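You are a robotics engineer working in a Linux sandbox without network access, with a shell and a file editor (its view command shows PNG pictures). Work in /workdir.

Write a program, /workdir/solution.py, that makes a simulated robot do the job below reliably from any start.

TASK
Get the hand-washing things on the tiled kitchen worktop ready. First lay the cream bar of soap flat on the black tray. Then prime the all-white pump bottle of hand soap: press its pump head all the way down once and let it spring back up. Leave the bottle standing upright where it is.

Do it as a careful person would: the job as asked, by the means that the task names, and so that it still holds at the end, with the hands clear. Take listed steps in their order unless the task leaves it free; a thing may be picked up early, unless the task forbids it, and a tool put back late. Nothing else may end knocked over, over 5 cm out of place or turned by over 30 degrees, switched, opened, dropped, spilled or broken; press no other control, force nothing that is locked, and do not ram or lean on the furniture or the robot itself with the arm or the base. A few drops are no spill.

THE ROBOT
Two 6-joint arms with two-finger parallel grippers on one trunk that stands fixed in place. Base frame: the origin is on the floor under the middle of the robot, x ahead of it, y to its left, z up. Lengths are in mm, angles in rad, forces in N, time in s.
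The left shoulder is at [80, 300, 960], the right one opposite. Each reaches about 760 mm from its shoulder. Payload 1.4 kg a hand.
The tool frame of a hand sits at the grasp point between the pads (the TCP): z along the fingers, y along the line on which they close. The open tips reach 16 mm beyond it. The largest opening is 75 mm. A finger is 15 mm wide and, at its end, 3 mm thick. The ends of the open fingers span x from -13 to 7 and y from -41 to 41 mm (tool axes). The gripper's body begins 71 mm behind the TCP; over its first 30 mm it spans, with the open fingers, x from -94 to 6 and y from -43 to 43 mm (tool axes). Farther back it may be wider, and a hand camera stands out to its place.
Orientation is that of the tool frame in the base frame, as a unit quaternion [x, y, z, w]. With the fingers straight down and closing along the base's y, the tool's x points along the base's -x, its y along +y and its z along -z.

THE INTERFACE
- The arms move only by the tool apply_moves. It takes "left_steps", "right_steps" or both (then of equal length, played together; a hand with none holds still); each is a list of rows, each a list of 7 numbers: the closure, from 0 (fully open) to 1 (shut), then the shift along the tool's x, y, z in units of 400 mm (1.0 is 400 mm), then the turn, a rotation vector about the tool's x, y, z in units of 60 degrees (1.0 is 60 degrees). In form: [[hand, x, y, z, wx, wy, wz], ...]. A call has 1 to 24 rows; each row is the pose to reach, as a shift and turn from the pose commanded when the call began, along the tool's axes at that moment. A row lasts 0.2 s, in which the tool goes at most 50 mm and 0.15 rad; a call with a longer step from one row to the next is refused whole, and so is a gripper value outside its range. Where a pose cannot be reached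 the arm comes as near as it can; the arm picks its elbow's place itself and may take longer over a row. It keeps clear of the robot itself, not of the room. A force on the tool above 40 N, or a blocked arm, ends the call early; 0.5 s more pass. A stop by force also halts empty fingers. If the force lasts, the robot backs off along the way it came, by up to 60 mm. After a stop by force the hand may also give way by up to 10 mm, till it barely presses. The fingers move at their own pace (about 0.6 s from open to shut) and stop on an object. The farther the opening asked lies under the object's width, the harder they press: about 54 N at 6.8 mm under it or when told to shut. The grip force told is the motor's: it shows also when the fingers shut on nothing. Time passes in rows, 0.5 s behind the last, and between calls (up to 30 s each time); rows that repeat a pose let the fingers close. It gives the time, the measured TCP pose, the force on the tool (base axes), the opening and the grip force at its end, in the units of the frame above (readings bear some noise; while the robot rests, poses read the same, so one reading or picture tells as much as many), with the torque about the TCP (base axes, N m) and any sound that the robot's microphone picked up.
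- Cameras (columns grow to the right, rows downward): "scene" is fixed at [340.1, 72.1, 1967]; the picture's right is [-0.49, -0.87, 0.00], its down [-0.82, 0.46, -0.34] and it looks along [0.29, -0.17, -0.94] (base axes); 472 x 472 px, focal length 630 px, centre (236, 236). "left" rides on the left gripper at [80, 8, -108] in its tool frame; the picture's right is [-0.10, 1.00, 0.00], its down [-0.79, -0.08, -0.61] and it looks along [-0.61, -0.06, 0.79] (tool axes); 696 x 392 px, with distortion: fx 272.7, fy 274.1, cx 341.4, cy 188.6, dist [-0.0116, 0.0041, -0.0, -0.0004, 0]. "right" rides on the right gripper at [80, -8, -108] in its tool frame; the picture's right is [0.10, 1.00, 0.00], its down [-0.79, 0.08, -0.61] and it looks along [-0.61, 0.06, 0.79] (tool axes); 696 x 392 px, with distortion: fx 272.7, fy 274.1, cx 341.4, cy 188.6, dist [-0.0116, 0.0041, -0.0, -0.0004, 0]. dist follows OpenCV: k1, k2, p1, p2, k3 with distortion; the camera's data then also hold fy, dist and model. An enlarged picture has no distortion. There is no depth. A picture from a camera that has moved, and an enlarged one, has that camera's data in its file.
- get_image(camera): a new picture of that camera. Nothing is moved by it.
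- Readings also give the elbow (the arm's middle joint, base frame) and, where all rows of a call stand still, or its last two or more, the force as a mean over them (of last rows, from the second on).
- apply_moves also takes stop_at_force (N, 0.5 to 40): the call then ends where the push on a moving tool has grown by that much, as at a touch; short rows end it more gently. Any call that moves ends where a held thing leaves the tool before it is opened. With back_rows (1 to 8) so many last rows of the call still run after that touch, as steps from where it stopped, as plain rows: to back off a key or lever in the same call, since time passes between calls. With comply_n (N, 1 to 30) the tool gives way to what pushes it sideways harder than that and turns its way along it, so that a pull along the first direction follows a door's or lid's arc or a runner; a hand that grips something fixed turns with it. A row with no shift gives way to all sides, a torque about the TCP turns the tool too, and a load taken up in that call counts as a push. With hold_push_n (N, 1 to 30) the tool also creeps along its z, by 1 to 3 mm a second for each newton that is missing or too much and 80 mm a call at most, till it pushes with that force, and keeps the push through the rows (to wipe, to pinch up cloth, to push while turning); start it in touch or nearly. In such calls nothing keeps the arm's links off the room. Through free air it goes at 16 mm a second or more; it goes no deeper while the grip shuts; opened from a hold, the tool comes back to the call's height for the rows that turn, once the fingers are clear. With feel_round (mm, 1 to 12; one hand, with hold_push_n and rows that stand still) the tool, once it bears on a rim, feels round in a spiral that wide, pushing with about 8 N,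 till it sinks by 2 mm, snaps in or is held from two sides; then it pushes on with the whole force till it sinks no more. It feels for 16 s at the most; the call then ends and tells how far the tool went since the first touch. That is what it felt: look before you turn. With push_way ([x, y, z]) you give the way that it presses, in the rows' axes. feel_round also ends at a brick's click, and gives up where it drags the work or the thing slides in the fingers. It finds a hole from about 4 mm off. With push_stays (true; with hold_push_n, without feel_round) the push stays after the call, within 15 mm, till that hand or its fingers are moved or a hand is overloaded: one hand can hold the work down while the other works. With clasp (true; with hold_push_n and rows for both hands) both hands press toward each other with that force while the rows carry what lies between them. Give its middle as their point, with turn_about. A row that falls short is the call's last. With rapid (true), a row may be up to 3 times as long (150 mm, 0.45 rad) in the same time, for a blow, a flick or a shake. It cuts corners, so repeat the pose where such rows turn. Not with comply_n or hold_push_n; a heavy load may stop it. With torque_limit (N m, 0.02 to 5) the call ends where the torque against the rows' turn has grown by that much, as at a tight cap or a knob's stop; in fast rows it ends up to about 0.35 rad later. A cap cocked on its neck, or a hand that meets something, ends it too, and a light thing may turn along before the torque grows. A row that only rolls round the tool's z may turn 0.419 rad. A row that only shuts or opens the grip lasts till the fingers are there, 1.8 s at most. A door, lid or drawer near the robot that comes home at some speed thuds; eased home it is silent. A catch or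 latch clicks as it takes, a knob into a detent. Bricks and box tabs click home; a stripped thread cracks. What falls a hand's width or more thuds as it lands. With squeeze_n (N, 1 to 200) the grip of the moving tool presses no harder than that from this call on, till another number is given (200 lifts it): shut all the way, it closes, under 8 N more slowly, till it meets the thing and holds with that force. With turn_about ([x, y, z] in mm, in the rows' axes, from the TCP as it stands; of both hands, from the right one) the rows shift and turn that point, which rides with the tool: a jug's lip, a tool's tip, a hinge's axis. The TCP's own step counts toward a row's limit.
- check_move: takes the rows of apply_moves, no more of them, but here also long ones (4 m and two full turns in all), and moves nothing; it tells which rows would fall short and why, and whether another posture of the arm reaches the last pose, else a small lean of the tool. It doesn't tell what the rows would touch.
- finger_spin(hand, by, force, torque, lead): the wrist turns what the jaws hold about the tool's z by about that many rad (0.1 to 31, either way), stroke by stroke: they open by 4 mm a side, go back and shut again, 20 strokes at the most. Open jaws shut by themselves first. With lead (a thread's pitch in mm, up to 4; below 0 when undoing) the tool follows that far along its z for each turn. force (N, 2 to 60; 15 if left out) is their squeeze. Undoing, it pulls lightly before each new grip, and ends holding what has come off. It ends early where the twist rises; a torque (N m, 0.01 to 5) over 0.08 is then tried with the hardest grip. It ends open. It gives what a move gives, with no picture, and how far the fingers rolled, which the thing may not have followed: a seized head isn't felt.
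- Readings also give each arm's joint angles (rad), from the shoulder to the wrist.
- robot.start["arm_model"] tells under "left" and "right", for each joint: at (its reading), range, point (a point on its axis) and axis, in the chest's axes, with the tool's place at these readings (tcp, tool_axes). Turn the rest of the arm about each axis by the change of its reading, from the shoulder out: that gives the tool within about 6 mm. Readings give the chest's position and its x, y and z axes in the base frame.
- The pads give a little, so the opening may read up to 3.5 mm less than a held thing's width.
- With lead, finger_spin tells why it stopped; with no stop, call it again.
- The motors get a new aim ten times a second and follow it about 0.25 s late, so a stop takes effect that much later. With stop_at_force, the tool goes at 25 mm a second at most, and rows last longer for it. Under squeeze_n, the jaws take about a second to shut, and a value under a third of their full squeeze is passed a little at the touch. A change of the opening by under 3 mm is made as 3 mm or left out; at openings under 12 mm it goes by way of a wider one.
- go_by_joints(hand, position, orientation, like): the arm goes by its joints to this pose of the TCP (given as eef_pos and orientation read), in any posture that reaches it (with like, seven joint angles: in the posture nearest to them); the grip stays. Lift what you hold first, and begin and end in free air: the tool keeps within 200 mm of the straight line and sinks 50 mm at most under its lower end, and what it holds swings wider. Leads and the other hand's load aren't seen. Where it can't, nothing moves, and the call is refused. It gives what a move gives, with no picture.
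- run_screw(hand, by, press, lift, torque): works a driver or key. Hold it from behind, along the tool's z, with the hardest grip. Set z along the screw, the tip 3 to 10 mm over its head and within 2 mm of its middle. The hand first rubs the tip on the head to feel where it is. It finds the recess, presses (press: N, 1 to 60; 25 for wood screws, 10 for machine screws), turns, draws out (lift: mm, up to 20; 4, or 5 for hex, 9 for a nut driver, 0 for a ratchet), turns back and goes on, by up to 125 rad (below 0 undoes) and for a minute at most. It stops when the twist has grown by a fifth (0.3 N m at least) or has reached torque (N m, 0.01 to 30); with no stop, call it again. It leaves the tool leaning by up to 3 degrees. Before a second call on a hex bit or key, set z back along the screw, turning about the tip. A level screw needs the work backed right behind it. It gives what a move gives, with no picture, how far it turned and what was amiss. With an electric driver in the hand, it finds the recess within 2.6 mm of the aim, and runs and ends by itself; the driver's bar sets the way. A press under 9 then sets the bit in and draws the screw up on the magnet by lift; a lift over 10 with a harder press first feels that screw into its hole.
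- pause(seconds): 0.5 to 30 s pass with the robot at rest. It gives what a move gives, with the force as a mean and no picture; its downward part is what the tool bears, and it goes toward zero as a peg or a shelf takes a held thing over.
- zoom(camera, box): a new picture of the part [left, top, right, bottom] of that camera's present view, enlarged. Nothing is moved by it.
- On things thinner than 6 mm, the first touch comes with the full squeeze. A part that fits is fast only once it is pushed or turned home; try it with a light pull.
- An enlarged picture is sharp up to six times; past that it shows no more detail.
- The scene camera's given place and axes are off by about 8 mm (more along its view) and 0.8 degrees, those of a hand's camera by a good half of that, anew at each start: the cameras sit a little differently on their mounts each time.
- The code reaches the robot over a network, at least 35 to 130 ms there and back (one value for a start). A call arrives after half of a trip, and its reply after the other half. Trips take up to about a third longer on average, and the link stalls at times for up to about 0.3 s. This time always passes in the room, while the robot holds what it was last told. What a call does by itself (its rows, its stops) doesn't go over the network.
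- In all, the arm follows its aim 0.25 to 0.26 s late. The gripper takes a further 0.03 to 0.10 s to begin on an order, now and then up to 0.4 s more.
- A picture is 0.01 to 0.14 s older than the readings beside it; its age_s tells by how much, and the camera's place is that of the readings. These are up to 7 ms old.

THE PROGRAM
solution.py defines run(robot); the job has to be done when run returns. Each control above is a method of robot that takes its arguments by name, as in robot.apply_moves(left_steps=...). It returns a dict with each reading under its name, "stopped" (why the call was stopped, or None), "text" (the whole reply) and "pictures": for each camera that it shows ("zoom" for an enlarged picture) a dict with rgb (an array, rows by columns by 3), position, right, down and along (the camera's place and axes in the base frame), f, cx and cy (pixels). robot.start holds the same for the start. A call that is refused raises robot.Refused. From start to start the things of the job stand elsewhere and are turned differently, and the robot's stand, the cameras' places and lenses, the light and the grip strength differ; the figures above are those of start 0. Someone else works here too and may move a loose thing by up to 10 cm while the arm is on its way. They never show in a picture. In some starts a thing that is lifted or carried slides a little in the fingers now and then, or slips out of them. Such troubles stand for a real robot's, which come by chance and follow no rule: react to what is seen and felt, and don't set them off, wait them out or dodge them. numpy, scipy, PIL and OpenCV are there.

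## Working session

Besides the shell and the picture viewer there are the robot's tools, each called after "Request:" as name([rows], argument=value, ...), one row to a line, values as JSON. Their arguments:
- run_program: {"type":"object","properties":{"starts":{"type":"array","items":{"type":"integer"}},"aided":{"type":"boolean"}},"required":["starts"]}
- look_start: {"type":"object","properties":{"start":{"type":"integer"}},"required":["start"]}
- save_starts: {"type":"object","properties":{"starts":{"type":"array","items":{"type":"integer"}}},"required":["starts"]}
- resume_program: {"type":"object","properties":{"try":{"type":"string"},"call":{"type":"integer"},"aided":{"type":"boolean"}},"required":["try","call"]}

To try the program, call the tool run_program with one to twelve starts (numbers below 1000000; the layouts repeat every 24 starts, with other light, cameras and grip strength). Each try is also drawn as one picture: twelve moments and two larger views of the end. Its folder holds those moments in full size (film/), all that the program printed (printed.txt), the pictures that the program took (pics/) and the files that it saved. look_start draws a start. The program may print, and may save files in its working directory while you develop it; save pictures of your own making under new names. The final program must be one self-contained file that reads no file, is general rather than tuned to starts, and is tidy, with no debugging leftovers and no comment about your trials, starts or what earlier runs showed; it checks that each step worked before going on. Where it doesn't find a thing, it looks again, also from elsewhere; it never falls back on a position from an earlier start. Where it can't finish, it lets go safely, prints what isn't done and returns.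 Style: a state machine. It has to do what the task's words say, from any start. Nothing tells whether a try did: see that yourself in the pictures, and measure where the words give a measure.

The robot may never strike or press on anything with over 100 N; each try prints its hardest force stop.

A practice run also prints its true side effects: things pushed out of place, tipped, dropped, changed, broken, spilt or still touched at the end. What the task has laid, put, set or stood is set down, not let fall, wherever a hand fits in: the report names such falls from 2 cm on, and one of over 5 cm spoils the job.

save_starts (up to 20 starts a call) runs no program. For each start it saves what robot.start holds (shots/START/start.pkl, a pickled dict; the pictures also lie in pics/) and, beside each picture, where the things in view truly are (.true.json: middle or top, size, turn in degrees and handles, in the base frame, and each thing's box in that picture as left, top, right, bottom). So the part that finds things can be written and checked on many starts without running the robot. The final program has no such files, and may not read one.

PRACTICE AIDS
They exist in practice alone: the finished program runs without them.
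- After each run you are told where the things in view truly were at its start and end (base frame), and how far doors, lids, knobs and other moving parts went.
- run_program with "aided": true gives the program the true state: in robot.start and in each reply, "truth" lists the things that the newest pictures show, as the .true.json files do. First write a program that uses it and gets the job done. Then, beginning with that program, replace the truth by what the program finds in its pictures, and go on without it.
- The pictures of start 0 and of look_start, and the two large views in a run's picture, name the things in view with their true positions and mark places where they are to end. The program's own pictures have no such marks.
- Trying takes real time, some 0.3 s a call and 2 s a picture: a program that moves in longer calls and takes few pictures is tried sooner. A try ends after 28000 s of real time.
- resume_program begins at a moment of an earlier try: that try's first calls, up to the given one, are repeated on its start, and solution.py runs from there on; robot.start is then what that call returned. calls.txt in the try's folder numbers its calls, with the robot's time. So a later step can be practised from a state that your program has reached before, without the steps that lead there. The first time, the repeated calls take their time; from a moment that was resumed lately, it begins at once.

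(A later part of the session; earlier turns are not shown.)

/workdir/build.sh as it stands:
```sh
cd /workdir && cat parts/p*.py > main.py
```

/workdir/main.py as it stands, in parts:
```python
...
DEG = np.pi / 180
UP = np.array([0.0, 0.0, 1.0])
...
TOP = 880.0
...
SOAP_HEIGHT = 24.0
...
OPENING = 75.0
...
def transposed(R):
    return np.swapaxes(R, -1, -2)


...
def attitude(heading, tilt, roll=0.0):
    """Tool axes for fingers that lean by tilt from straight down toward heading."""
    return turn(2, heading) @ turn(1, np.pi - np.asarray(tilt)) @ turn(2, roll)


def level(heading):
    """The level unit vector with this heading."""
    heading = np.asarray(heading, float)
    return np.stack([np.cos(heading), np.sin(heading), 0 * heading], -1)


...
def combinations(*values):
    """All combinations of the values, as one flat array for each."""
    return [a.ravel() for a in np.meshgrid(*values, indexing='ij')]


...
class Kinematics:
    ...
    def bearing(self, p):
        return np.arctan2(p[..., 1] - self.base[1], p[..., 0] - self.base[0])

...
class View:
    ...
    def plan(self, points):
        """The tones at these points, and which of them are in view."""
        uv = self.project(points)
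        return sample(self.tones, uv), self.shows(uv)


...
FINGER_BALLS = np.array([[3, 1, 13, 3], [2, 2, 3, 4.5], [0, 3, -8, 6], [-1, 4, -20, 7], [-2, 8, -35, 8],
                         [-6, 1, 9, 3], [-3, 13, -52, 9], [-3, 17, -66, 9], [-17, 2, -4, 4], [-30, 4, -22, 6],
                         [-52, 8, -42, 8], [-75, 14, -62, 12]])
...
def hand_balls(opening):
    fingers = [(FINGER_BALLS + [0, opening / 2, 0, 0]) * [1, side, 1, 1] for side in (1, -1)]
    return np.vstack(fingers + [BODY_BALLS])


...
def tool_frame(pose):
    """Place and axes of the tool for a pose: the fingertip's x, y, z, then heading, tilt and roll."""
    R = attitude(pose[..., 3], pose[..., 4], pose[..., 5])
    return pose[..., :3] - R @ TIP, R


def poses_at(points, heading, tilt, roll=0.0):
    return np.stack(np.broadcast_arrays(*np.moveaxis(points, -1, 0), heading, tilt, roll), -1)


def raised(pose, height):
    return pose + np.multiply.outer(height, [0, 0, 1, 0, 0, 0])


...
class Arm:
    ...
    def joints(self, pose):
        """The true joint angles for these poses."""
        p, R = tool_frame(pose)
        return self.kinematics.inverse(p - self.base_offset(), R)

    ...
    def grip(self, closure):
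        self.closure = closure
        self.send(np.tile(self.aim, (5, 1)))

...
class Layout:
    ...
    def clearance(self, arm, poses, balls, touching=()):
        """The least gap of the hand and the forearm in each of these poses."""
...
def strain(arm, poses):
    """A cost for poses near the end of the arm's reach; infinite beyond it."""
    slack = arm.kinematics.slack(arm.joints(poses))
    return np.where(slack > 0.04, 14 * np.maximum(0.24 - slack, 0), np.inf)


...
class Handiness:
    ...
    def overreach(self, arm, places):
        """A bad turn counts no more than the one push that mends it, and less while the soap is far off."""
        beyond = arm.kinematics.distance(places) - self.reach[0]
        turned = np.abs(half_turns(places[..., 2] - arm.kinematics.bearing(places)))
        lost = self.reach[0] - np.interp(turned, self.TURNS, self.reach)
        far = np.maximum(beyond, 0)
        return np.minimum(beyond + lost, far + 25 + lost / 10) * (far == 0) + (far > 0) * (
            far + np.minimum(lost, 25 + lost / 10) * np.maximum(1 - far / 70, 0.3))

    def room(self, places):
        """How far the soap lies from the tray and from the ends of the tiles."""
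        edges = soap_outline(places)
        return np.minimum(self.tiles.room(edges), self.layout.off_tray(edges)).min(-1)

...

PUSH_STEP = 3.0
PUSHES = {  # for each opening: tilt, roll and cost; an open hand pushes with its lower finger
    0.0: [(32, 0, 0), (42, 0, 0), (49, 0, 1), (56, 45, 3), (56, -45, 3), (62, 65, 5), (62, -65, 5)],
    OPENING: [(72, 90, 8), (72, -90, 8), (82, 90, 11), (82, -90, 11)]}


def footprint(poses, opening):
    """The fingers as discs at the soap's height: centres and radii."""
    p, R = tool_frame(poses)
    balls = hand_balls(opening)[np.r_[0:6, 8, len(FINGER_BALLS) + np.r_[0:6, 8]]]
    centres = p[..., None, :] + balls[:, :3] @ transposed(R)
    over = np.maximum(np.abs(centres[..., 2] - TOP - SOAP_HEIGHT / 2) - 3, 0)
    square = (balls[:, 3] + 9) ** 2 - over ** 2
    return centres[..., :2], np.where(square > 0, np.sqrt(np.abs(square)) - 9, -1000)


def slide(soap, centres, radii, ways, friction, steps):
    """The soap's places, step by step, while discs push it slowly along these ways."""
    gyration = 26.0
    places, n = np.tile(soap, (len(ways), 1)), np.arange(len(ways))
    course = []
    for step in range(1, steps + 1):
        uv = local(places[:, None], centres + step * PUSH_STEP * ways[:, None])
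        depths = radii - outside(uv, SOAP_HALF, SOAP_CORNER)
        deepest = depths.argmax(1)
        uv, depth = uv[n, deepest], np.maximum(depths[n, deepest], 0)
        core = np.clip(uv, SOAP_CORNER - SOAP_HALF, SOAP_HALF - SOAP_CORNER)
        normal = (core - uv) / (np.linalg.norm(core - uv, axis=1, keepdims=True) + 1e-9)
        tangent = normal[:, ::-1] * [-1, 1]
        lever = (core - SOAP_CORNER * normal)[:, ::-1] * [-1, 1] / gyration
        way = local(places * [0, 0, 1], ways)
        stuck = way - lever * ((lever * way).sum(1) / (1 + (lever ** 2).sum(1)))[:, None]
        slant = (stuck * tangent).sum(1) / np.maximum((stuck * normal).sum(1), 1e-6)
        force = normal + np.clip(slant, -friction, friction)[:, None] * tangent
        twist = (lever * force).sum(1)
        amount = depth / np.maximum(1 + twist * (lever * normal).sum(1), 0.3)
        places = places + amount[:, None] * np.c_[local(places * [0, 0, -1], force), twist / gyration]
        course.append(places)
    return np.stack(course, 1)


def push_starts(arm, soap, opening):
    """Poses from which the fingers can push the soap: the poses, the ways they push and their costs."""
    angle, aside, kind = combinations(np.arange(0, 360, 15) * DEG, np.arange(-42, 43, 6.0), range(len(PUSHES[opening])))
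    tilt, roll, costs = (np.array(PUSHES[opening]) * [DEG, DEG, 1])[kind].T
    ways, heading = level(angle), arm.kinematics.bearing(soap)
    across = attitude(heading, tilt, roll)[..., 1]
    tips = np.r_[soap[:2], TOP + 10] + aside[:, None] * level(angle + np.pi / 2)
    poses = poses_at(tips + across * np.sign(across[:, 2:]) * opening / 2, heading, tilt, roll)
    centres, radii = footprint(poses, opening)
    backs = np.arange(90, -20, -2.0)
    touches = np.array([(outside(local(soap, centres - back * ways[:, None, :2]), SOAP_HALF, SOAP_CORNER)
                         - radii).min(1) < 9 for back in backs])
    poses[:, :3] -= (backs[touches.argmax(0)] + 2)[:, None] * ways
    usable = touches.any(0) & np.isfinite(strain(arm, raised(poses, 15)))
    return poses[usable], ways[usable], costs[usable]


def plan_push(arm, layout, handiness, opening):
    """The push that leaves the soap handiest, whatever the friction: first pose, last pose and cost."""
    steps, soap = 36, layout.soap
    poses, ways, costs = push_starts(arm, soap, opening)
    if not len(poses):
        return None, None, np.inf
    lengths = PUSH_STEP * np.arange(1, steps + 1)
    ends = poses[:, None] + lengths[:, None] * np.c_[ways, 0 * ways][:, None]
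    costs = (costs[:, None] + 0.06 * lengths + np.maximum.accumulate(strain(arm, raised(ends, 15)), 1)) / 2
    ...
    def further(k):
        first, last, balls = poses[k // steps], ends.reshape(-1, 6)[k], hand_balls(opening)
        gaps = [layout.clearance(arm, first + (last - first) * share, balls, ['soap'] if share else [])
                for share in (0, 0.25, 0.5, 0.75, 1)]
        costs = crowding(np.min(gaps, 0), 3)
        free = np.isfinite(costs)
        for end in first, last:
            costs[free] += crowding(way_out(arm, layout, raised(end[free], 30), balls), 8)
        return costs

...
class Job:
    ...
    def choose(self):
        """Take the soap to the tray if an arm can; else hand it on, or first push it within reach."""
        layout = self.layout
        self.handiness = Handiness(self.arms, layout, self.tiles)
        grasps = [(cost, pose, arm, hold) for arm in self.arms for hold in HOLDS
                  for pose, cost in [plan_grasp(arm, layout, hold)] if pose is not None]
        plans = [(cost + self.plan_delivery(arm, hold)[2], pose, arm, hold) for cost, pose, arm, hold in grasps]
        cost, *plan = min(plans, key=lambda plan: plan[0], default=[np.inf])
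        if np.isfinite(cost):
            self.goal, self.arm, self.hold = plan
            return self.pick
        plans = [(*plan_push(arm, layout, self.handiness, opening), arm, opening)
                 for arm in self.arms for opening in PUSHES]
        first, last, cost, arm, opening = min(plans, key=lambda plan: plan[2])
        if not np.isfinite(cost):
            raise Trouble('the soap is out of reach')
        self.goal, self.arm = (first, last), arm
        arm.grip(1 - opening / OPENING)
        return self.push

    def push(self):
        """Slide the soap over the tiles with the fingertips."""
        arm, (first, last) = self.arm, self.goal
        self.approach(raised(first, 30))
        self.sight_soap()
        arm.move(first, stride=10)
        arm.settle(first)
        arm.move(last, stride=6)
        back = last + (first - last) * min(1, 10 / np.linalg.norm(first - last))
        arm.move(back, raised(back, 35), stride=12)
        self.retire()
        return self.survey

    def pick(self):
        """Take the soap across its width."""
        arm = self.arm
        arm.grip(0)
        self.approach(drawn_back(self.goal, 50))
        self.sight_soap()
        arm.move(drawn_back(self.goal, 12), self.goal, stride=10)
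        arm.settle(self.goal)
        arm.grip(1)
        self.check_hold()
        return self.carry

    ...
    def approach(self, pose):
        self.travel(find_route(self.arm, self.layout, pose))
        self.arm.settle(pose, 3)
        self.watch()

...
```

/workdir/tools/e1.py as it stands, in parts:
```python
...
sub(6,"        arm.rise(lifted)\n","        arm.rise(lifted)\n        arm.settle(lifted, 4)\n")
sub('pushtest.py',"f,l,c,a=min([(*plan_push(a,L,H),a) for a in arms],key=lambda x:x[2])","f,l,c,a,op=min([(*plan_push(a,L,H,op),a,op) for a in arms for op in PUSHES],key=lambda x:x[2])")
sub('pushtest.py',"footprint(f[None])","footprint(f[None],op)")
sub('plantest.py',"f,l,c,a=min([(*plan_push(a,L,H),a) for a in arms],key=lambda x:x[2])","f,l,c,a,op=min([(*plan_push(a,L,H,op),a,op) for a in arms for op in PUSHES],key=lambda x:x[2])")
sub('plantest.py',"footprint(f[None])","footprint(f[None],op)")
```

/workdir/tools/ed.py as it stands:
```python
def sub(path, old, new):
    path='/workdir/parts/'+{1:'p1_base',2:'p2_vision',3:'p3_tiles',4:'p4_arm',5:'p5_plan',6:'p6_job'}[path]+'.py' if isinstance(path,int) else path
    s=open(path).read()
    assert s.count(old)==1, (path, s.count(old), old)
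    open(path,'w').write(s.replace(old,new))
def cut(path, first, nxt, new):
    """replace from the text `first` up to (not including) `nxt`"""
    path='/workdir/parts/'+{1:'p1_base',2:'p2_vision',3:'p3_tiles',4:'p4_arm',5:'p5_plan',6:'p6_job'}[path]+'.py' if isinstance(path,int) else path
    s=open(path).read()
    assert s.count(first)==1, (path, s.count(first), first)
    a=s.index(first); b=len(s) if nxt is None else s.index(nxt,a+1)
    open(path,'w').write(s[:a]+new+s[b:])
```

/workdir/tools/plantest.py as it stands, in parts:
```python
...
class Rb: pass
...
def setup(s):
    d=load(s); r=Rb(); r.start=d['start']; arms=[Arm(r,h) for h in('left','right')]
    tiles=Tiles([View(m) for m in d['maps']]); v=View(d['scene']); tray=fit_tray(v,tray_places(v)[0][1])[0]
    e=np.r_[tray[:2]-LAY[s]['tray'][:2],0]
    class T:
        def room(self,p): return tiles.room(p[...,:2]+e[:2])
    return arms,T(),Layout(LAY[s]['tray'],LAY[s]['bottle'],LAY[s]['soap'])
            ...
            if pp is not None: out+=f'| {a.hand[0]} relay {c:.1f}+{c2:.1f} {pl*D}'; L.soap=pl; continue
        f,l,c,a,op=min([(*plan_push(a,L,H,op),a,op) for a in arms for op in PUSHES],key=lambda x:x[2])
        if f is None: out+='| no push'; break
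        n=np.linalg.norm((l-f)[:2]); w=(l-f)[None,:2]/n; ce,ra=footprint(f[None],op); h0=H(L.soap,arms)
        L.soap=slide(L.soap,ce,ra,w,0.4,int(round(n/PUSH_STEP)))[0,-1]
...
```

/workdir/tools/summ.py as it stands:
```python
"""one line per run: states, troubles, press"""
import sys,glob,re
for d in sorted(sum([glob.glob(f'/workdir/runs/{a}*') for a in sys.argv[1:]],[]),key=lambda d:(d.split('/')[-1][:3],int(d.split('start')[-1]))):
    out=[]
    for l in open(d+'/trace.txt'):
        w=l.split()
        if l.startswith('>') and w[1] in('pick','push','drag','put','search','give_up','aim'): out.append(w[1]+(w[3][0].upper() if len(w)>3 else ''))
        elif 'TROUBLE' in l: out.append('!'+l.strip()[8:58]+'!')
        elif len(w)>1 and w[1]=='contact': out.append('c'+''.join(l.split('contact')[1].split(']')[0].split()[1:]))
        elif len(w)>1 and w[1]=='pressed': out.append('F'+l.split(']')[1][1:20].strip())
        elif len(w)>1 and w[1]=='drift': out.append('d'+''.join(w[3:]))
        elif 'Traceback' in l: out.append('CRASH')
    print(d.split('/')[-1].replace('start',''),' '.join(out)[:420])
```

```bash
cd /workdir/tools && cat > reach.py <<'EOF'
from plantest import *
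arms,tiles,L=setup(9); a=arms[0]
print(a.kinematics.base, np.degrees(a.kinematics.low), np.degrees(a.kinematics.high)); print(L.soap*D,L.tray*D,L.bottle*D)
b=a.kinematics.bearing(L.soap)
for op,t,r in [(0,49,0),(0,62,65),(0,62,-65),(0,70,90),(0,70,-90),(75,72,90),(75,72,-90),(75,78,90),(75,82,90),(75,82,-90),(75,86,90),(75,90,90)]:
  for dh in (0,):
    d=np.arange(600,820,1.0); h=b+dh*DEG
    across=attitude(h,t*DEG,r*DEG)[:,1]
    tips=a.kinematics.base*[1,1,0]+d[:,None]*level(b)+(TOP+10)*UP
    P=poses_at(tips+across*np.sign(across[2])*op/2,h,t*DEG,r*DEG)
    ok=np.isfinite(strain(a,raised(P,15))); ok0=np.isfinite(strain(a,P))
    k=np.flatnonzero(ok)[-1] if ok.any() else 0
    print(op,t,r,dh,'reach',d[k],d[np.flatnonzero(ok0)[-1]] if ok0.any() else 0,'clear %.1f'%L.clearance(a,P[k],hand_balls(op),['soap']),np.degrees(a.joints(P[k])))
EOF
python3 reach.py; ls /workdir/shots/9/pics
```

```text
[ 60. 300. 960.] [-173.  -88.   33.  -88.  -88. -118.] [148. 118. 175.  88.  88. 118.]
[ 769.  -13. -118.] [ 644. -248.   88.] [ 645. -198.   -1.]
0 49 0 0 reach 667.0 671.0 clear 8.0 [-24.  62.  40.  29.   0.   0.]
0 62 65 0 reach 735.0 737.0 clear 6.6 [-28.  70.  38.   9.  -4.  63.]
0 62 -65 0 reach 735.0 737.0 clear 6.6 [-20.  70.  38.   9.   4. -63.]
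0 70 90 0 reach 764.0 765.0 clear -0.4 [-28.  77.  37.  -4.  -4.  88.]
0 70 -90 0 reach 764.0 765.0 clear -0.4 [-19.  77.  37.  -4.   4. -88.]
75 72 90 0 reach 753.0 754.0 clear 6.0 [-28.  73.  38.  -3.  -4.  89.]
75 72 -90 0 reach 753.0 754.0 clear 6.0 [-19.  73.  38.  -3.   4. -89.]
75 78 90 0 reach 766.0 767.0 clear -0.5 [-28.  76.  37. -11.  -4.  89.]
75 82 90 0 reach 773.0 773.0 clear -6.0 [-28.  79.  36. -17.  -4.  89.]
75 82 -90 0 reach 773.0 773.0 clear -6.0 [-19.  79.  36. -17.   4. -89.]
75 86 90 0 reach 777.0 777.0 clear -11.5 [-28.  81.  36. -23.  -4.  90.]
75 90 90 0 reach 780.0 780.0 clear -17.0 [-28.  83.  36. -29.  -4.  90.]
000_left.json
000_left.png
000_left.true.json
000_right.json
000_right.png
000_right.true.json
000_scene.json
000_scene.png
000_scene.true.json
```

```bash
cd /workdir/tools && cat > e_.py <<'EOF'
from ed import *
cut(5,"PUSH_STEP = 3.0","def slide(",'''PUSH_STEP = 3.0
PUSHES = np.array([  # the shut fingers' swing from the arm's bearing, tilt, roll and height, and a cost
    [0, 32, 0, 10, 0], [0, 42, 0, 10, 0], [0, 49, 0, 10, 1], [0, 56, 45, 10, 3], [0, 62, 65, 10, 5],
    [0, 70, 90, 14, 9], [14, 70, 90, 14, 9], [-14, 70, 90, 14, 9]]) * [DEG, DEG, DEG, 1, 1]


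def footprint(poses):
    """The shut fingers as discs at the soap's height: centres and radii."""
    p, R = tool_frame(poses)
    balls = hand_balls(0)[np.r_[0:6, 8, len(FINGER_BALLS) + np.r_[0:6, 8]]]
    centres = p[..., None, :] + balls[:, :3] @ transposed(R)
    over = np.maximum(np.abs(centres[..., 2] - TOP - SOAP_HEIGHT / 2) - 3, 0)
    square = (balls[:, 3] + 9) ** 2 - over ** 2
    return centres[..., :2], np.where(square > 0, np.sqrt(np.abs(square)) - 9, -1000)


''')
cut(5,"def push_starts(","    backs = np.arange",'''def push_starts(arm, soap):
    """Poses from which the fingers can push the soap: the poses, the ways they push and their costs."""
    kinds = np.unique(np.r_[PUSHES, PUSHES * [1, 1, -1, 1, 1]], axis=0)
    angle, aside, kind = combinations(np.arange(0, 360, 15) * DEG, np.arange(-42, 43, 6.0), range(len(kinds)))
    swing, tilt, roll, height, costs = kinds[kind].T
    ways = level(angle)
    tips = np.r_[soap[:2], TOP] + aside[:, None] * level(angle + np.pi / 2) + height[:, None] * UP
    poses = poses_at(tips, arm.kinematics.bearing(soap) + swing, tilt, roll)
    centres, radii = footprint(poses)
''')
sub(5,"def plan_push(arm, layout, handiness, opening):","def plan_push(arm, layout, handiness):")
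sub(5,"push_starts(arm, soap, opening)\n    if","push_starts(arm, soap)\n    if")
sub(5,"    centres, radii = footprint(poses, opening)\n    least_room","    centres, radii = footprint(poses)\n    least_room")
sub(5,"ends.reshape(-1, 6)[k], hand_balls(opening)","ends.reshape(-1, 6)[k], hand_balls(0)")
cut(5,"        far = np.maximum(beyond, 0)\n","    def room(self, places)",'''        return np.minimum(beyond + lost, np.maximum(beyond, 0) + (25 + lost / 10) * np.clip(1 - beyond / 70, 0, 1))

''')
sub(6,'''        plans = [(*plan_push(arm, layout, self.handiness, opening), arm, opening)
                 for arm in self.arms for opening in PUSHES]
        first, last, cost, arm, opening = min(plans, key=lambda plan: plan[2])
''','''        plans = [(*plan_push(arm, layout, self.handiness), arm) for arm in self.arms]
        first, last, cost, arm = min(plans, key=lambda plan: plan[2])
''')
sub(6,"        arm.grip(1 - opening / OPENING)\n","")
sub(6,"        self.approach(raised(first, 30))\n","        arm.grip(1)\n        self.approach(raised(first, 30))\n")
for f in ('plantest.py','pushtest.py'):
    s=open(f).read()
    s=s.replace("f,l,c,a,op=min([(*plan_push(a,L,H,op),a,op) for a in arms for op in PUSHES]","f,l,c,a=min([(*plan_push(a,L,H),a) for a in arms]").replace("footprint(f[None],op)","footprint(f[None])")
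    open(f,'w').write(s)
EOF
python3 e_.py && cd .. && sh build.sh && cd tools && time python3 pushtest.py "[(9,0),(9,1),(14,0),(14,1),(8,0),(8,1),(9,2),(9,3)]"
```

```text
9/0 mu0.2 (775/86 765/40) l70:45(784/-73 751/61) l70:66(799/-51 748/84) l70:45(808/-29 747/-75) r70:24(820/-26 754/-71) r70:15(820/-26 754/-71) r70:15(820/-26 754/-71) r70:15(821/-26 754/-70) r70:12(822/-26 754/-70) r70:12(826/-26 757/-70) 29s
9/1 mu0.7 (775/86 765/40) l70:45(784/-73 749/61) l70:66(797/-25 741/-71) r70:30(816/-29 752/-74) r70:18(826/-28 757/-72) r70:3(826/-28 757/-72) r70:3(826/-28 757/-72) r70:3(826/-28 757/-72) r70:3(826/-28 757/-72) r70:3(826/-28 757/-72) 29s
14/0 mu0.5 (730/84 815/39) l70:54(722/-72 789/61) l70:45(716/-47 766/85) l70:72(708/-4 749/-52) l62:30(706/-5 766/-53) l70:42(695/-1 744/-50) l62:108(662/8 787/-40) grasp 3.9 l 24s
14/1 mu0.7 (730/84 815/39) l70:54(720/-63 783/70) l70:84(707/1 758/-47) l62:69(691/-10 790/-57) l70:108(619/-10 690/-64) grasp 0.5 l 14s
8/0 mu0.4 (721/-84 851/52) l70:99(706/-33 789/-80) l70:93(678/-2 818/-48) grasp 5.8 l 6s
8/1 mu0.3 (721/-84 851/52) l70:99(714/-63 801/71) l70:84(705/2 768/-46) l70:108(681/8 688/-44) grasp 7.3 l 9s
9/2 mu0.3 (775/86 765/40) l70:45(782/-76 750/58) r70:36(794/83 755/37) r70:30(812/77 761/32) r70:12(812/77 761/32) r70:12(813/76 762/32) r70:3(813/76 762/32) r70:3(813/76 762/32) r70:3(813/76 762/32) r70:3(813/76 762/32) 28s
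9/3 mu0.3 (775/86 765/40) l70:45(785/-72 750/62) l70:69(802/-25 744/-70) r70:30(819/-28 756/-73) r70:18(831/-29 764/-73) r70:3(831/-29 764/-73) r70:3(831/-29 764/-73) r70:3(831/-29 764/-73) r70:3(831/-29 764/-73) r70:3(831/-29 764/-73) 25s
real	1m30.028s
user	2m46.907s
sys	0m5.901s
```

Request:
run_program(starts=[8,14,10,12,13,20,23,6], aided=true)

```text
start 8: the program ran to its end; ended at 648 s after 518 calls; force stops 0; side effects: none; picture: runs/039_start8/film.png
truly, at the start (base frame, mm): bar of soap middle [769.0, 171.0, 892.0], turned -94.0 degrees; tea tray top [623.0, -199.0, 886.0], turned -55.0 degrees; hand soap pump middle [648.0, -233.0, 1051.0], slid to -0.0 (shut 0.0, open 13.0); left burner knob middle [507.0, -430.0, 780.0], turned to -0.0 degrees (shut 0.0, open 150.0); lacquer tray middle [623.0, -199.0, 890.0], turned -55.0 degrees; rear burner knob middle [507.0, -430.0, 700.0], turned to 0.0 degrees (shut 0.0, open 150.0); hand soap bottle middle [652.0, -240.0, 957.0], turned -145.0 degrees; chopstick drawer middle [702.0, -61.0, 767.0], slid to 0.0 (shut 0.0, open 400.0); right sink cupboard door middle [523.0, 448.0, 505.0], turned to 0.0 degrees (shut 0.0, open 100.0); fish grill drawer middle [602.0, -655.0, 704.0], slid to 0.0 (shut 0.0, open 320.0)
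truly, at the end (base frame, mm): bar of soap middle [714.0, 40.0, 892.0], turned -89.0 degrees; tea tray top [623.0, -199.0, 886.0], turned -55.0 degrees; hand soap pump middle [648.0, -233.0, 1051.0], slid to -0.0 (shut 0.0, open 13.0); left burner knob middle [507.0, -430.0, 780.0], turned to -0.0 degrees (shut 0.0, open 150.0); hand soap bottle middle [652.0, -240.0, 957.0], turned -145.0 degrees; lacquer tray middle [623.0, -199.0, 890.0], turned -55.0 degrees; rear burner knob middle [507.0, -430.0, 700.0], turned to 0.0 degrees (shut 0.0, open 150.0)
truly, parts that move: hand soap pump slides from 0 (shut) to 13 (open) mm: -0 at the start, -0 to -0 on the way, -0 at the end; left burner knob turns from 0 (shut) to 150 (open) degrees: -0 at the start, -0 to -0 on the way, -0 at the end; rear burner knob turns from 0 (shut) to 150 (open) degrees: 0 at the start, 0 to 0 on the way, 0 at the end; chopstick drawer slides from 0 (shut) to 400 (open) mm: 0 at the start, 0 to 0 on the way, 0 at the end; right sink cupboard door turns from 0 (shut) to 100 (open) degrees: 0 at the start, 0 to 0 on the way, 0 at the end; fish grill drawer slides from 0 (shut) to 320 (open) mm: 0 at the start, 0 to 0 on the way, 0 at the end
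survey: the soap is not in sight
choose: the soap is out of reach
survey: the soap is not in sight
push: the right arm stopped in row 7 (right hand): the arm was blocked (hand on something outside); the commanded pose is now the measured one
survey: the soap is not in sight
push: the right arm stopped in row 6 (right hand): the arm was blocked (hand on something outside); the commanded pose is now the measured one
push: the right arm stopped in row 7 (right hand): the arm was blocked (hand on something outside); the commanded pose is now the measured one
push: the right arm stopped in row 7 (right hand): the arm was blocked (hand on something outside); the commanded pose is now the measured one
push: the right arm stopped in row 6 (right hand): the arm was blocked (hand on something outside); the commanded pose is now the measured one
push: the right arm stopped in row 6 (right hand): the arm was blocked (hand on something outside); the commanded pose is now the measured one
push: the right arm stopped in row 6 (right hand): the arm was blocked (hand on something outside); the commanded pose is now the measured one
push: the right arm stopped in row 6 (right hand): the arm was blocked (hand on something outside); the commanded pose is now the measured one
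push: the right arm stopped in row 7 (right hand): the arm was blocked (hand on something outside); the commanded pose is now the measured one
Not done: the soap is not known to lie flat on the tray.
Not done: the pump is not known to be primed.

start 14: the program ran to its end; ended at 1426 s after 841 calls; force stops 0; side effects: none; picture: runs/039_start14/film.png
truly, at the start (base frame, mm): bar of soap middle [765.0, 109.0, 892.0], turned -111.0 degrees; tea tray top [699.0, -100.0, 885.0], turned -10.0 degrees; hand soap pump middle [740.0, -107.0, 1050.0], slid to -0.0 (shut 0.0, open 13.0); left burner knob middle [507.0, -430.0, 780.0], turned to 0.0 degrees (shut 0.0, open 150.0); rear burner knob middle [507.0, -430.0, 700.0], turned to -0.0 degrees (shut 0.0, open 150.0); lacquer tray middle [699.0, -100.0, 889.0], turned -10.0 degrees; chopstick drawer middle [702.0, -61.0, 767.0], slid to 0.0 (shut 0.0, open 400.0); hand soap bottle middle [748.0, -108.0, 957.0], turned -100.0 degrees; right sink cupboard door middle [523.0, 448.0, 505.0], turned to 0.0 degrees (shut 0.0, open 100.0); fish grill drawer middle [602.0, -655.0, 704.0], slid to 0.0 (shut 0.0, open 320.0)
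truly, at the end (base frame, mm): bar of soap middle [846.0, 65.0, 892.0], turned -150.0 degrees; tea tray top [699.0, -100.0, 885.0], turned -10.0 degrees; hand soap pump middle [740.0, -107.0, 1050.0], slid to -0.0 (shut 0.0, open 13.0); left burner knob middle [507.0, -430.0, 780.0], turned to 0.0 degrees (shut 0.0, open 150.0); rear burner knob middle [507.0, -430.0, 700.0], turned to -0.0 degrees (shut 0.0, open 150.0); lacquer tray middle [699.0, -100.0, 889.0], turned -10.0 degrees
truly, parts that move: hand soap pump slides from 0 (shut) to 13 (open) mm: -0 at the start, -0 to -0 on the way, -0 at the end; left burner knob turns from 0 (shut) to 150 (open) degrees: 0 at the start, 0 to 0 on the way, 0 at the end; rear burner knob turns from 0 (shut) to 150 (open) degrees: -0 at the start, -0 to -0 on the way, -0 at the end; chopstick drawer slides from 0 (shut) to 400 (open) mm: 0 at the start, 0 to 0 on the way, 0 at the end; right sink cupboard door turns from 0 (shut) to 100 (open) degrees: 0 at the start, 0 to 0 on the way, 0 at the end; fish grill drawer slides from 0 (shut) to 320 (open) mm: 0 at the start, 0 to 0 on the way, 0 at the end
Not done: the soap is not known to lie flat on the tray.
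Not done: the pump is not known to be primed.

start 10: the program ran to its end; ended at 194 s after 132 calls; force stops 0; side effects: none; picture: runs/039_start10/film.png
truly, at the start (base frame, mm): bar of soap middle [688.0, 63.0, 892.0], turned 122.0 degrees; hand soap pump middle [657.0, -245.0, 1050.0], slid to -0.0 (shut 0.0, open 13.0); left burner knob middle [507.0, -430.0, 780.0], turned to 0.0 degrees (shut 0.0, open 150.0); rear burner knob middle [507.0, -430.0, 700.0], turned to -0.0 degrees (shut 0.0, open 150.0); hand soap bottle middle [654.0, -237.0, 957.0], turned 21.0 degrees; lacquer tray middle [672.0, -284.0, 889.0], turned 111.0 degrees; chopstick drawer middle [702.0, -61.0, 767.0], slid to 0.0 (shut 0.0, open 400.0); right sink cupboard door middle [523.0, 448.0, 505.0], turned to 0.0 degrees (shut 0.0, open 100.0); fish grill drawer middle [602.0, -655.0, 704.0], slid to 0.0 (shut 0.0, open 320.0)
truly, at the end (base frame, mm): bar of soap middle [669.0, -349.0, 897.0], turned -146.0 degrees; tea tray top [672.0, -284.0, 885.0], turned 111.0 degrees; hand soap pump middle [657.0, -245.0, 1050.0], slid to -0.0 (shut 0.0, open 13.0); left burner knob middle [507.0, -430.0, 780.0], turned to 0.0 degrees (shut 0.0, open 150.0); hand soap bottle middle [654.0, -237.0, 957.0], turned 21.0 degrees; lacquer tray middle [672.0, -284.0, 889.0], turned 111.0 degrees; rear burner knob middle [507.0, -430.0, 700.0], turned to -0.0 degrees (shut 0.0, open 150.0)
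truly, parts that move: hand soap pump slides from 0 (shut) to 13 (open) mm: -0 at the start, -0 to 1.5 on the way, -0 at the end; left burner knob turns from 0 (shut) to 150 (open) degrees: 0 at the start, 0 to 0 on the way, 0 at the end; rear burner knob turns from 0 (shut) to 150 (open) degrees: -0 at the start, -0 to -0 on the way, -0 at the end; chopstick drawer slides from 0 (shut) to 400 (open) mm: 0 at the start, 0 to 0 on the way, 0 at the end; right sink cupboard door turns from 0 (shut) to 100 (open) degrees: 0 at the start, 0 to 0 on the way, 0 at the end; fish grill drawer slides from 0 (shut) to 320 (open) mm: 0 at the start, 0 to 0 on the way, 0 at the end

start 12: the program ran to its end; ended at 253 s after 163 calls; force stops 0; side effects: none; picture: runs/039_start12/film.png
truly, at the start (base frame, mm): bar of soap middle [632.0, 170.0, 892.0], turned 79.0 degrees; hand soap pump middle [668.0, -139.0, 1050.0], slid to -0.0 (shut 0.0, open 13.0); left burner knob middle [507.0, -430.0, 780.0], turned to -0.0 degrees (shut 0.0, open 150.0); rear burner knob middle [507.0, -430.0, 700.0], turned to -0.0 degrees (shut 0.0, open 150.0); lacquer tray middle [685.0, -177.0, 889.0], turned 114.0 degrees; hand soap bottle middle [665.0, -131.0, 957.0], turned 24.0 degrees; chopstick drawer middle [702.0, -61.0, 767.0], slid to 0.0 (shut 0.0, open 400.0); right sink cupboard door middle [523.0, 448.0, 505.0], turned to 0.0 degrees (shut 0.0, open 100.0); fish grill drawer middle [602.0, -655.0, 704.0], slid to 0.0 (shut 0.0, open 320.0)
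truly, at the end (base frame, mm): bar of soap middle [688.0, -245.0, 897.0], turned -175.0 degrees; tea tray top [685.0, -177.0, 885.0], turned 114.0 degrees; hand soap pump middle [668.0, -139.0, 1050.0], slid to -0.0 (shut 0.0, open 13.0); left burner knob middle [507.0, -430.0, 780.0], turned to -0.0 degrees (shut 0.0, open 150.0); rear burner knob middle [507.0, -430.0, 700.0], turned to -0.0 degrees (shut 0.0, open 150.0); hand soap bottle middle [665.0, -131.0, 957.0], turned 24.0 degrees; lacquer tray middle [685.0, -177.0, 889.0], turned 114.0 degrees
truly, parts that move: hand soap pump slides from 0 (shut) to 13 (open) mm: -0 at the start, -0 to 1.7 on the way, -0 at the end; left burner knob turns from 0 (shut) to 150 (open) degrees: -0 at the start, -0 to -0 on the way, -0 at the end; rear burner knob turns from 0 (shut) to 150 (open) degrees: -0 at the start, -0 to -0 on the way, -0 at the end; chopstick drawer slides from 0 (shut) to 400 (open) mm: 0 at the start, 0 to 0 on the way, 0 at the end; right sink cupboard door turns from 0 (shut) to 100 (open) degrees: 0 at the start, 0 to 0 on the way, 0 at the end; fish grill drawer slides from 0 (shut) to 320 (open) mm: 0 at the start, 0 to 0 on the way, 0 at the end
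pick: the right hand does not hold the soap

start 13: the program ran to its end; ended at 164 s after 109 calls; force stops 0; side effects: none; picture: runs/039_start13/film.png
truly, at the start (base frame, mm): bar of soap middle [658.0, 71.0, 892.0], turned 37.0 degrees; tea tray top [687.0, -121.0, 885.0], turned -180.0 degrees; hand soap pump middle [645.0, -121.0, 1050.0], slid to -0.0 (shut 0.0, open 13.0); left burner knob middle [507.0, -430.0, 780.0], turned to 0.0 degrees (shut 0.0, open 150.0); rear burner knob middle [507.0, -430.0, 700.0], turned to 0.0 degrees (shut 0.0, open 150.0); hand soap bottle middle [637.0, -121.0, 957.0], turned 90.0 degrees; lacquer tray middle [687.0, -121.0, 889.0], turned -180.0 degrees; chopstick drawer middle [702.0, -61.0, 767.0], slid to 0.0 (shut 0.0, open 400.0); right sink cupboard door middle [523.0, 448.0, 505.0], turned to 0.0 degrees (shut 0.0, open 100.0); fish grill drawer middle [602.0, -655.0, 704.0], slid to 0.0 (shut 0.0, open 320.0)
truly, at the end (base frame, mm): bar of soap middle [600.0, -62.0, 897.0], turned 13.0 degrees; tea tray top [687.0, -121.0, 885.0], turned -180.0 degrees; hand soap pump middle [645.0, -121.0, 1050.0], slid to -0.0 (shut 0.0, open 13.0); left burner knob middle [507.0, -430.0, 780.0], turned to 0.0 degrees (shut 0.0, open 150.0); rear burner knob middle [507.0, -430.0, 700.0], turned to 0.0 degrees (shut 0.0, open 150.0); hand soap bottle middle [637.0, -121.0, 957.0], turned 90.0 degrees; lacquer tray middle [687.0, -121.0, 889.0], turned -180.0 degrees
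truly, parts that move: hand soap pump slides from 0 (shut) to 13 (open) mm: -0 at the start, -0 to 1.8 on the way, -0 at the end; left burner knob turns from 0 (shut) to 150 (open) degrees: 0 at the start, 0 to 0 on the way, 0 at the end; rear burner knob turns from 0 (shut) to 150 (open) degrees: 0 at the start, 0 to 0 on the way, 0 at the end; chopstick drawer slides from 0 (shut) to 400 (open) mm: 0 at the start, 0 to 0 on the way, 0 at the end; right sink cupboard door turns from 0 (shut) to 100 (open) degrees: 0 at the start, 0 to 0 on the way, 0 at the end; fish grill drawer slides from 0 (shut) to 320 (open) mm: 0 at the start, 0 to 0 on the way, 0 at the end

start 20: the program ran to its end; ended at 214 s after 121 calls; force stops 0; side effects: none; picture: runs/039_start20/film.png
truly, at the start (base frame, mm): bar of soap middle [691.0, 161.0, 892.0], turned 72.0 degrees; tea tray top [709.0, -28.0, 885.0], turned 12.0 degrees; hand soap pump middle [750.0, -19.0, 1050.0], slid to -0.0 (shut 0.0, open 13.0); left burner knob middle [507.0, -430.0, 780.0], turned to 0.0 degrees (shut 0.0, open 150.0); rear burner knob middle [507.0, -430.0, 700.0], turned to 0.0 degrees (shut 0.0, open 150.0); chopstick drawer middle [702.0, -61.0, 767.0], slid to 0.0 (shut 0.0, open 400.0); lacquer tray middle [709.0, -28.0, 889.0], turned 12.0 degrees; right sink cupboard door middle [523.0, 448.0, 505.0], turned to 0.0 degrees (shut 0.0, open 100.0)
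truly, at the end (base frame, mm): bar of soap middle [629.0, -10.0, 897.0], turned 160.0 degrees; tea tray top [709.0, -28.0, 885.0], turned 12.0 degrees; hand soap pump middle [750.0, -19.0, 1050.0], slid to -0.0 (shut 0.0, open 13.0); left burner knob middle [507.0, -430.0, 780.0], turned to 0.0 degrees (shut 0.0, open 150.0); rear burner knob middle [507.0, -430.0, 700.0], turned to 0.0 degrees (shut 0.0, open 150.0)
truly, parts that move: hand soap pump slides from 0 (shut) to 13 (open) mm: -0 at the start, -0 to 2.2 on the way, -0 at the end; left burner knob turns from 0 (shut) to 150 (open) degrees: 0 at the start, 0 to 0 on the way, 0 at the end; rear burner knob turns from 0 (shut) to 150 (open) degrees: 0 at the start, 0 to 0 on the way, 0 at the end; chopstick drawer slides from 0 (shut) to 400 (open) mm: 0 at the start, 0 to 0 on the way, 0 at the end; right sink cupboard door turns from 0 (shut) to 100 (open) degrees: 0 at the start, 0 to 0 on the way, 0 at the end; fish grill drawer slides from 0 (shut) to 320 (open) mm: 0 at the start, 0 to 0 on the way, 0 at the end

start 23: the program ran to its end; ended at 366 s after 219 calls; force stops 0; side effects: none; picture: runs/039_start23/film.png
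truly, at the start (base frame, mm): bar of soap middle [635.0, 108.0, 892.0], turned -119.0 degrees; tea tray top [670.0, -145.0, 886.0], turned 8.0 degrees; hand soap pump middle [712.0, -139.0, 1051.0], slid to -0.0 (shut 0.0, open 13.0); left burner knob middle [507.0, -430.0, 780.0], turned to 0.0 degrees (shut 0.0, open 150.0); rear burner knob middle [507.0, -430.0, 700.0], turned to -0.0 degrees (shut 0.0, open 150.0); lacquer tray middle [670.0, -145.0, 890.0], turned 8.0 degrees; hand soap bottle middle [720.0, -138.0, 957.0], turned -82.0 degrees; chopstick drawer middle [702.0, -61.0, 767.0], slid to 0.0 (shut 0.0, open 400.0); right sink cupboard door middle [523.0, 448.0, 505.0], turned to 0.0 degrees (shut 0.0, open 100.0); fish grill drawer middle [602.0, -655.0, 704.0], slid to 0.0 (shut 0.0, open 320.0)
truly, at the end (base frame, mm): bar of soap middle [636.0, -97.0, 898.0], turned -172.0 degrees; tea tray top [670.0, -145.0, 886.0], turned 8.0 degrees; hand soap pump middle [712.0, -139.0, 1051.0], slid to -0.0 (shut 0.0, open 13.0); left burner knob middle [507.0, -430.0, 780.0], turned to 0.0 degrees (shut 0.0, open 150.0); rear burner knob middle [507.0, -430.0, 700.0], turned to -0.0 degrees (shut 0.0, open 150.0); lacquer tray middle [670.0, -145.0, 890.0], turned 8.0 degrees; hand soap bottle middle [720.0, -138.0, 957.0], turned -83.0 degrees
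truly, parts that move: hand soap pump slides from 0 (shut) to 13 (open) mm: -0 at the start, -0 to 1.9 on the way, -0 at the end; left burner knob turns from 0 (shut) to 150 (open) degrees: 0 at the start, 0 to 0 on the way, 0 at the end; rear burner knob turns from 0 (shut) to 150 (open) degrees: -0 at the start, -0 to -0 on the way, -0 at the end; chopstick drawer slides from 0 (shut) to 400 (open) mm: 0 at the start, 0 to 0 on the way, 0 at the end; right sink cupboard door turns from 0 (shut) to 100 (open) degrees: 0 at the start, 0 to 0 on the way, 0 at the end; fish grill drawer slides from 0 (shut) to 320 (open) mm: 0 at the start, 0 to 0 on the way, 0 at the end; kitchen tap lever turns from 0 (shut) to 60 (open) degrees: 0 at the start, 0 to 0 on the way, 0 at the end

start 6: the program ran to its end; ended at 253 s after 168 calls; force stops 0; side effects: none; picture: runs/039_start6/film.png
truly, at the start (base frame, mm): bar of soap middle [663.0, 4.0, 892.0], turned -63.0 degrees; tea tray top [630.0, -183.0, 886.0], turned 175.0 degrees; hand soap pump middle [589.0, -179.0, 1051.0], slid to -0.0 (shut 0.0, open 13.0); left burner knob middle [507.0, -430.0, 780.0], turned to 0.0 degrees (shut 0.0, open 150.0); hand soap bottle middle [580.0, -178.0, 958.0], turned 85.0 degrees; rear burner knob middle [507.0, -430.0, 700.0], turned to -0.0 degrees (shut 0.0, open 150.0); lacquer tray middle [630.0, -183.0, 890.0], turned 175.0 degrees; chopstick drawer middle [702.0, -61.0, 767.0], slid to 0.0 (shut 0.0, open 400.0); right sink cupboard door middle [523.0, 448.0, 505.0], turned to 0.0 degrees (shut 0.0, open 100.0); fish grill drawer middle [602.0, -655.0, 704.0], slid to 0.0 (shut 0.0, open 320.0)
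truly, at the end (base frame, mm): bar of soap middle [698.0, -225.0, 897.0], turned 49.0 degrees; tea tray top [630.0, -183.0, 886.0], turned 175.0 degrees; hand soap pump middle [589.0, -179.0, 1051.0], slid to -0.0 (shut 0.0, open 13.0); left burner knob middle [507.0, -430.0, 780.0], turned to 0.0 degrees (shut 0.0, open 150.0); hand soap bottle middle [581.0, -178.0, 958.0], turned 85.0 degrees; lacquer tray middle [630.0, -183.0, 890.0], turned 175.0 degrees; rear burner knob middle [507.0, -430.0, 700.0], turned to -0.0 degrees (shut 0.0, open 150.0)
truly, parts that move: hand soap pump slides from 0 (shut) to 13 (open) mm: -0 at the start, -0 to 2 on the way, -0 at the end; left burner knob turns from 0 (shut) to 150 (open) degrees: 0 at the start, 0 to 0 on the way, 0 at the end; rear burner knob turns from 0 (shut) to 150 (open) degrees: -0 at the start, -0 to -0 on the way, -0 at the end; chopstick drawer slides from 0 (shut) to 400 (open) mm: 0 at the start, 0 to 0 on the way, 0 at the end; right sink cupboard door turns from 0 (shut) to 100 (open) degrees: 0 at the start, 0 to 0 on the way, 0 at the end; fish grill drawer slides from 0 (shut) to 320 (open) mm: 0 at the start, 0 to 0 on the way, 0 at the end
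```

```bash
cd /workdir && python3 tools/summ.py 039 | cut -c1-330; grep -v "watch\|^ *[0-9]* *\[" runs/039_start8/trace.txt | cut -c1-230 | head -70
```

```text
039_6 pushL pickL putL pickR putR aim c0.9,-15.9 F25.0 None d-1.5,0.6]
039_8 pushL pushL pushL !the soap is not in sight! search !the soap is out of reach! !the soap is not in sight! search pushR !the right arm stopped in row 7 (right hand): the a! !the soap is not in sight! search pushR !the right arm stopped in row 6 (right hand): the a! pushR !the right arm stopped in row 7 (right hand): the a! 
039_10 pickL putL pickR putR aim c-0.4,-14.7 F24.6 None d-0.5,0.1]
039_12 pushL pickL putL pickR !the right hand does not hold the soap! pickR putR aim c2.0,-16.2 F25.0 None d0.2,-0.5]
039_13 pushL pickL putL aim c1.8,-14.4 F23.89 None d-0.0,-1.0]
039_14 pushL pushL pushL pushL pushL pushL pushL pushL pushL pushL pushL pushL pushL pushL pushL pushL pushL pushL pushL pushL pushL pushL pushL pushL pushL pushL pushL pushL pushL pushL pushL pushL pushL pushL pushL pushL pushL pushL pushL give_up
039_20 pushL pushL pickL putL aim c-0.6,5.6 F17.69 None d0.3,-0.7]
039_23 pushL pushL pushL pushL pushL pushR pickR putR aim c-0.0,-10.5 F22.32 None d-0.7,-1.2]
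> prepare 0  
> survey 7  
    16 found [751.7 163.9  87.3] 0.26 1.0
   soap [751.7 163.9  87.3] tray [ 611.5 -204.7  126.3] bottle [ 643.  -242.4   36.7] | true [769. 171. 892. -94.   0.] [ 623. -199.  890.  -55.    0.] [ 652. -240.  957. -145.    0.] 14s
> calibrate 16  
   look 18 left True pose [574.1 104.  948.8 -22.4  34.3  -1.8] moved [-13.3  -3.5  -5.5  -2.8  -0.7  -2. ] 1.6s
   look 20 left True pose [419.8 -57.4 950.1 -44.4  24.6   0.4] moved [ 6.2 -3.1 -3.4  0.8 -0.2  0.7] 1.4s
   look 26 right True pose [534.5 -27.7 952.4  30.8  34.8  -0.4] moved [-11.3  -7.1  -1.    1.3   0.    0. ] 2.1s
   look 36 right True pose [ 602.  -442.3  954.9  -13.3   35.2    1.7] moved [0.7 3.2 1.3 1.9 0.3 1.7] 1.7s
> survey 38  
    42 found [751.8 163.7  87.3] 0.29 1.0
   soap [751.8 163.7  87.3] tray [ 611.6 -204.8  126.3] bottle [ 643.  -242.4   37.1] | true [769. 171. 892. -94.   0.] [ 623. -199.  890.  -55.    0.] [ 652. -240.  957. -145.    0.] 10s
> choose 42  
> push 42 left  [[795.6 207.5 894.  -11.1  70.  -90. ]
   grip 43 left 1 0.0
   settle 45 [ 0.7 -0.6  2.6] -> [ 0.7 -0.6  2.6  0.1  0.8  0.4] 0
   look 47 left True pose [798.3 206.8 926.2 -11.5  71.2 -89.6] moved [ 2.  -0.1 -0.4 -0.5  0.4  0. ] 2.2s
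    48 soap [-1.   2.7  0.9] 0.19 1.0
   settle 50 [ 1.1 -0.7  4.9] -> [-0.1 -1.   0.5 -0.1  0.1  0.1] 1
> survey 55  
    59 found [731.5  93.9  88.6] 0.03 1.0
    66 found [731.4  94.1  88.5] 0.04 1.0
    73 found [730.7  90.5  88.3] 0.11 1.0
   soap [730.7  90.5  88.3] tray [ 611.6 -204.8  126.3] bottle [ 643.  -242.4   36.8] | true [747.  98. 892. -93.   0.] [ 623. -199.  890.  -55.    0.] [ 652. -240.  957. -145.    0.] 27s
> choose 73  
> push 73 left  [[783.2 127.7 894.  -17.3  70.  -90. ]
   grip 74 left 1 0.0
   settle 77 [0.8 0.5 3.4] -> [ 0.5 -0.2  0.4 -0.1  0.2  0.1] 1
   look 79 left True pose [780.7 127.3 925.5 -17.5  70.  -89.9] moved [-2.9 -0.2  1.1 -0.  -0.3  0. ] 1.7s
    80 soap [0.7 3.7 0.1] 0.01 1.0
   settle 81 [-0.1  0.1 -1.3] -> [-0.1  0.1 -1.3 -0.1  0.  -0. ] 0
> survey 86  
    90 found [703.   43.8  88.8] -0.18 1.0
    97 found [704.4  31.7  93. ] 0.1 1.0
   soap [704.4  31.7  93. ] tray [ 611.6 -204.8  126.3] bottle [ 643.  -242.4   36.9] | true [722.  41. 892. -91.   0.] [ 623. -199.  890.  -55.    0.] [ 652. -240.  957. -145.    0.] 16s
> choose 97  
> push 97 left  [[765.   60.4 894.  -22.6  70.  -90. ]
   grip 98 left 1 0.0
   settle 100 [ 0.3 -0.9  2. ] -> [ 0.3 -0.9  2.   0.   0.5  0.4] 0
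   look 102 left True pose [765.2  60.9 926.3 -22.4  70.4 -89.7] moved [-0.1  1.5  0.2  0.2 -0.1 -0. ] 1.5s
    103 soap [-1.5 12.1 -2.2] -0.14 0.89
   settle 109 [ 1.1 -0.7  6.8] -> [ 1.4 -1.9  6.3 -0.1  1.2 -0.1] 5
> survey 114  
    118 found [701.2  35.1  92. ] -0.08 1.0
    119 found [704.7  30.4  92.4] -0.08 1.0
    126 found [704.2  30.3  93.4] -0.06 1.0
    133 found [700.3  34.8  90. ] -0.03 1.0
  TROUBLE the soap is not in sight
> recover 133  
> search 133  
   look 141 left True pose [ 451.4  328.5 1004.5    1.7   19.6   -3.3] moved [ 2.4 -6.3 -2.5 -3.7 -0.  -3.5] 1.4s
   look 143 left True pose [ 435.9  162.4 1009.5  -20.1   19.5   -0.4] moved [ 0.5  0.8  2.3 -0.  -0.  -0.2] 1.3s
   look 145 left True pose [ 371.2  -11.4 1009.7  -46.1   19.2   -1.5] moved [ 0.6 -0.6  2.5 -1.  -0.2 -1.1] 1.2s
   look 149 right True pose [ 455.6 -330.  1005.6   -7.8   19.8   -1.7] moved [ 7.1  3.5 -1.7 -2.7  0.2 -1.8] 1.1s
   look 151 right True pose [ 438.9 -164.9 1012.5   22.3   18.5    2.2] moved [ 4.8 -1.6  6.2  1.7 -0.8  1.8] 1.2s
   look 153 right True pose [ 373.9    8.9 1005.4   48.1   19.1    2.8] moved [ 2.4 -1.9 -2.4  3.5 -0.6  3. ] 1.3s
> survey 155  
    159 found [704.4  30.5  93.3] -0.05 1.0
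    160 found [700.9  37.5  87. ] -0.03 1.0
    167 found [700.1  34.7  90. ] -0.01 1.0
    168 found [704.1  30.3  92.8] -0.06 1.0
    175 found [700.2  34.7  90.1] -0.02 1.0
    176 found [699.8  34.3  90.6] 0.0 1.0
    176 found [ 997.2 -224.5    1.8] 0.31 0.66
   soap [ 997.2 -224.5    1.8] tray [ 611.5 -204.7  126.3] bottle [ 643.  -242.4   36.7] | true [714.  40. 892. -89.   0.] [ 623. -199.  890.  -55.    0.] [ 652. -240.  957. -145.    0.] 27s
> choose 176  
  TROUBLE the soap is out of reach
> recover 176  
> survey 176  
    186 found [700.1  34.6  90.4] 0.0 1.0
```

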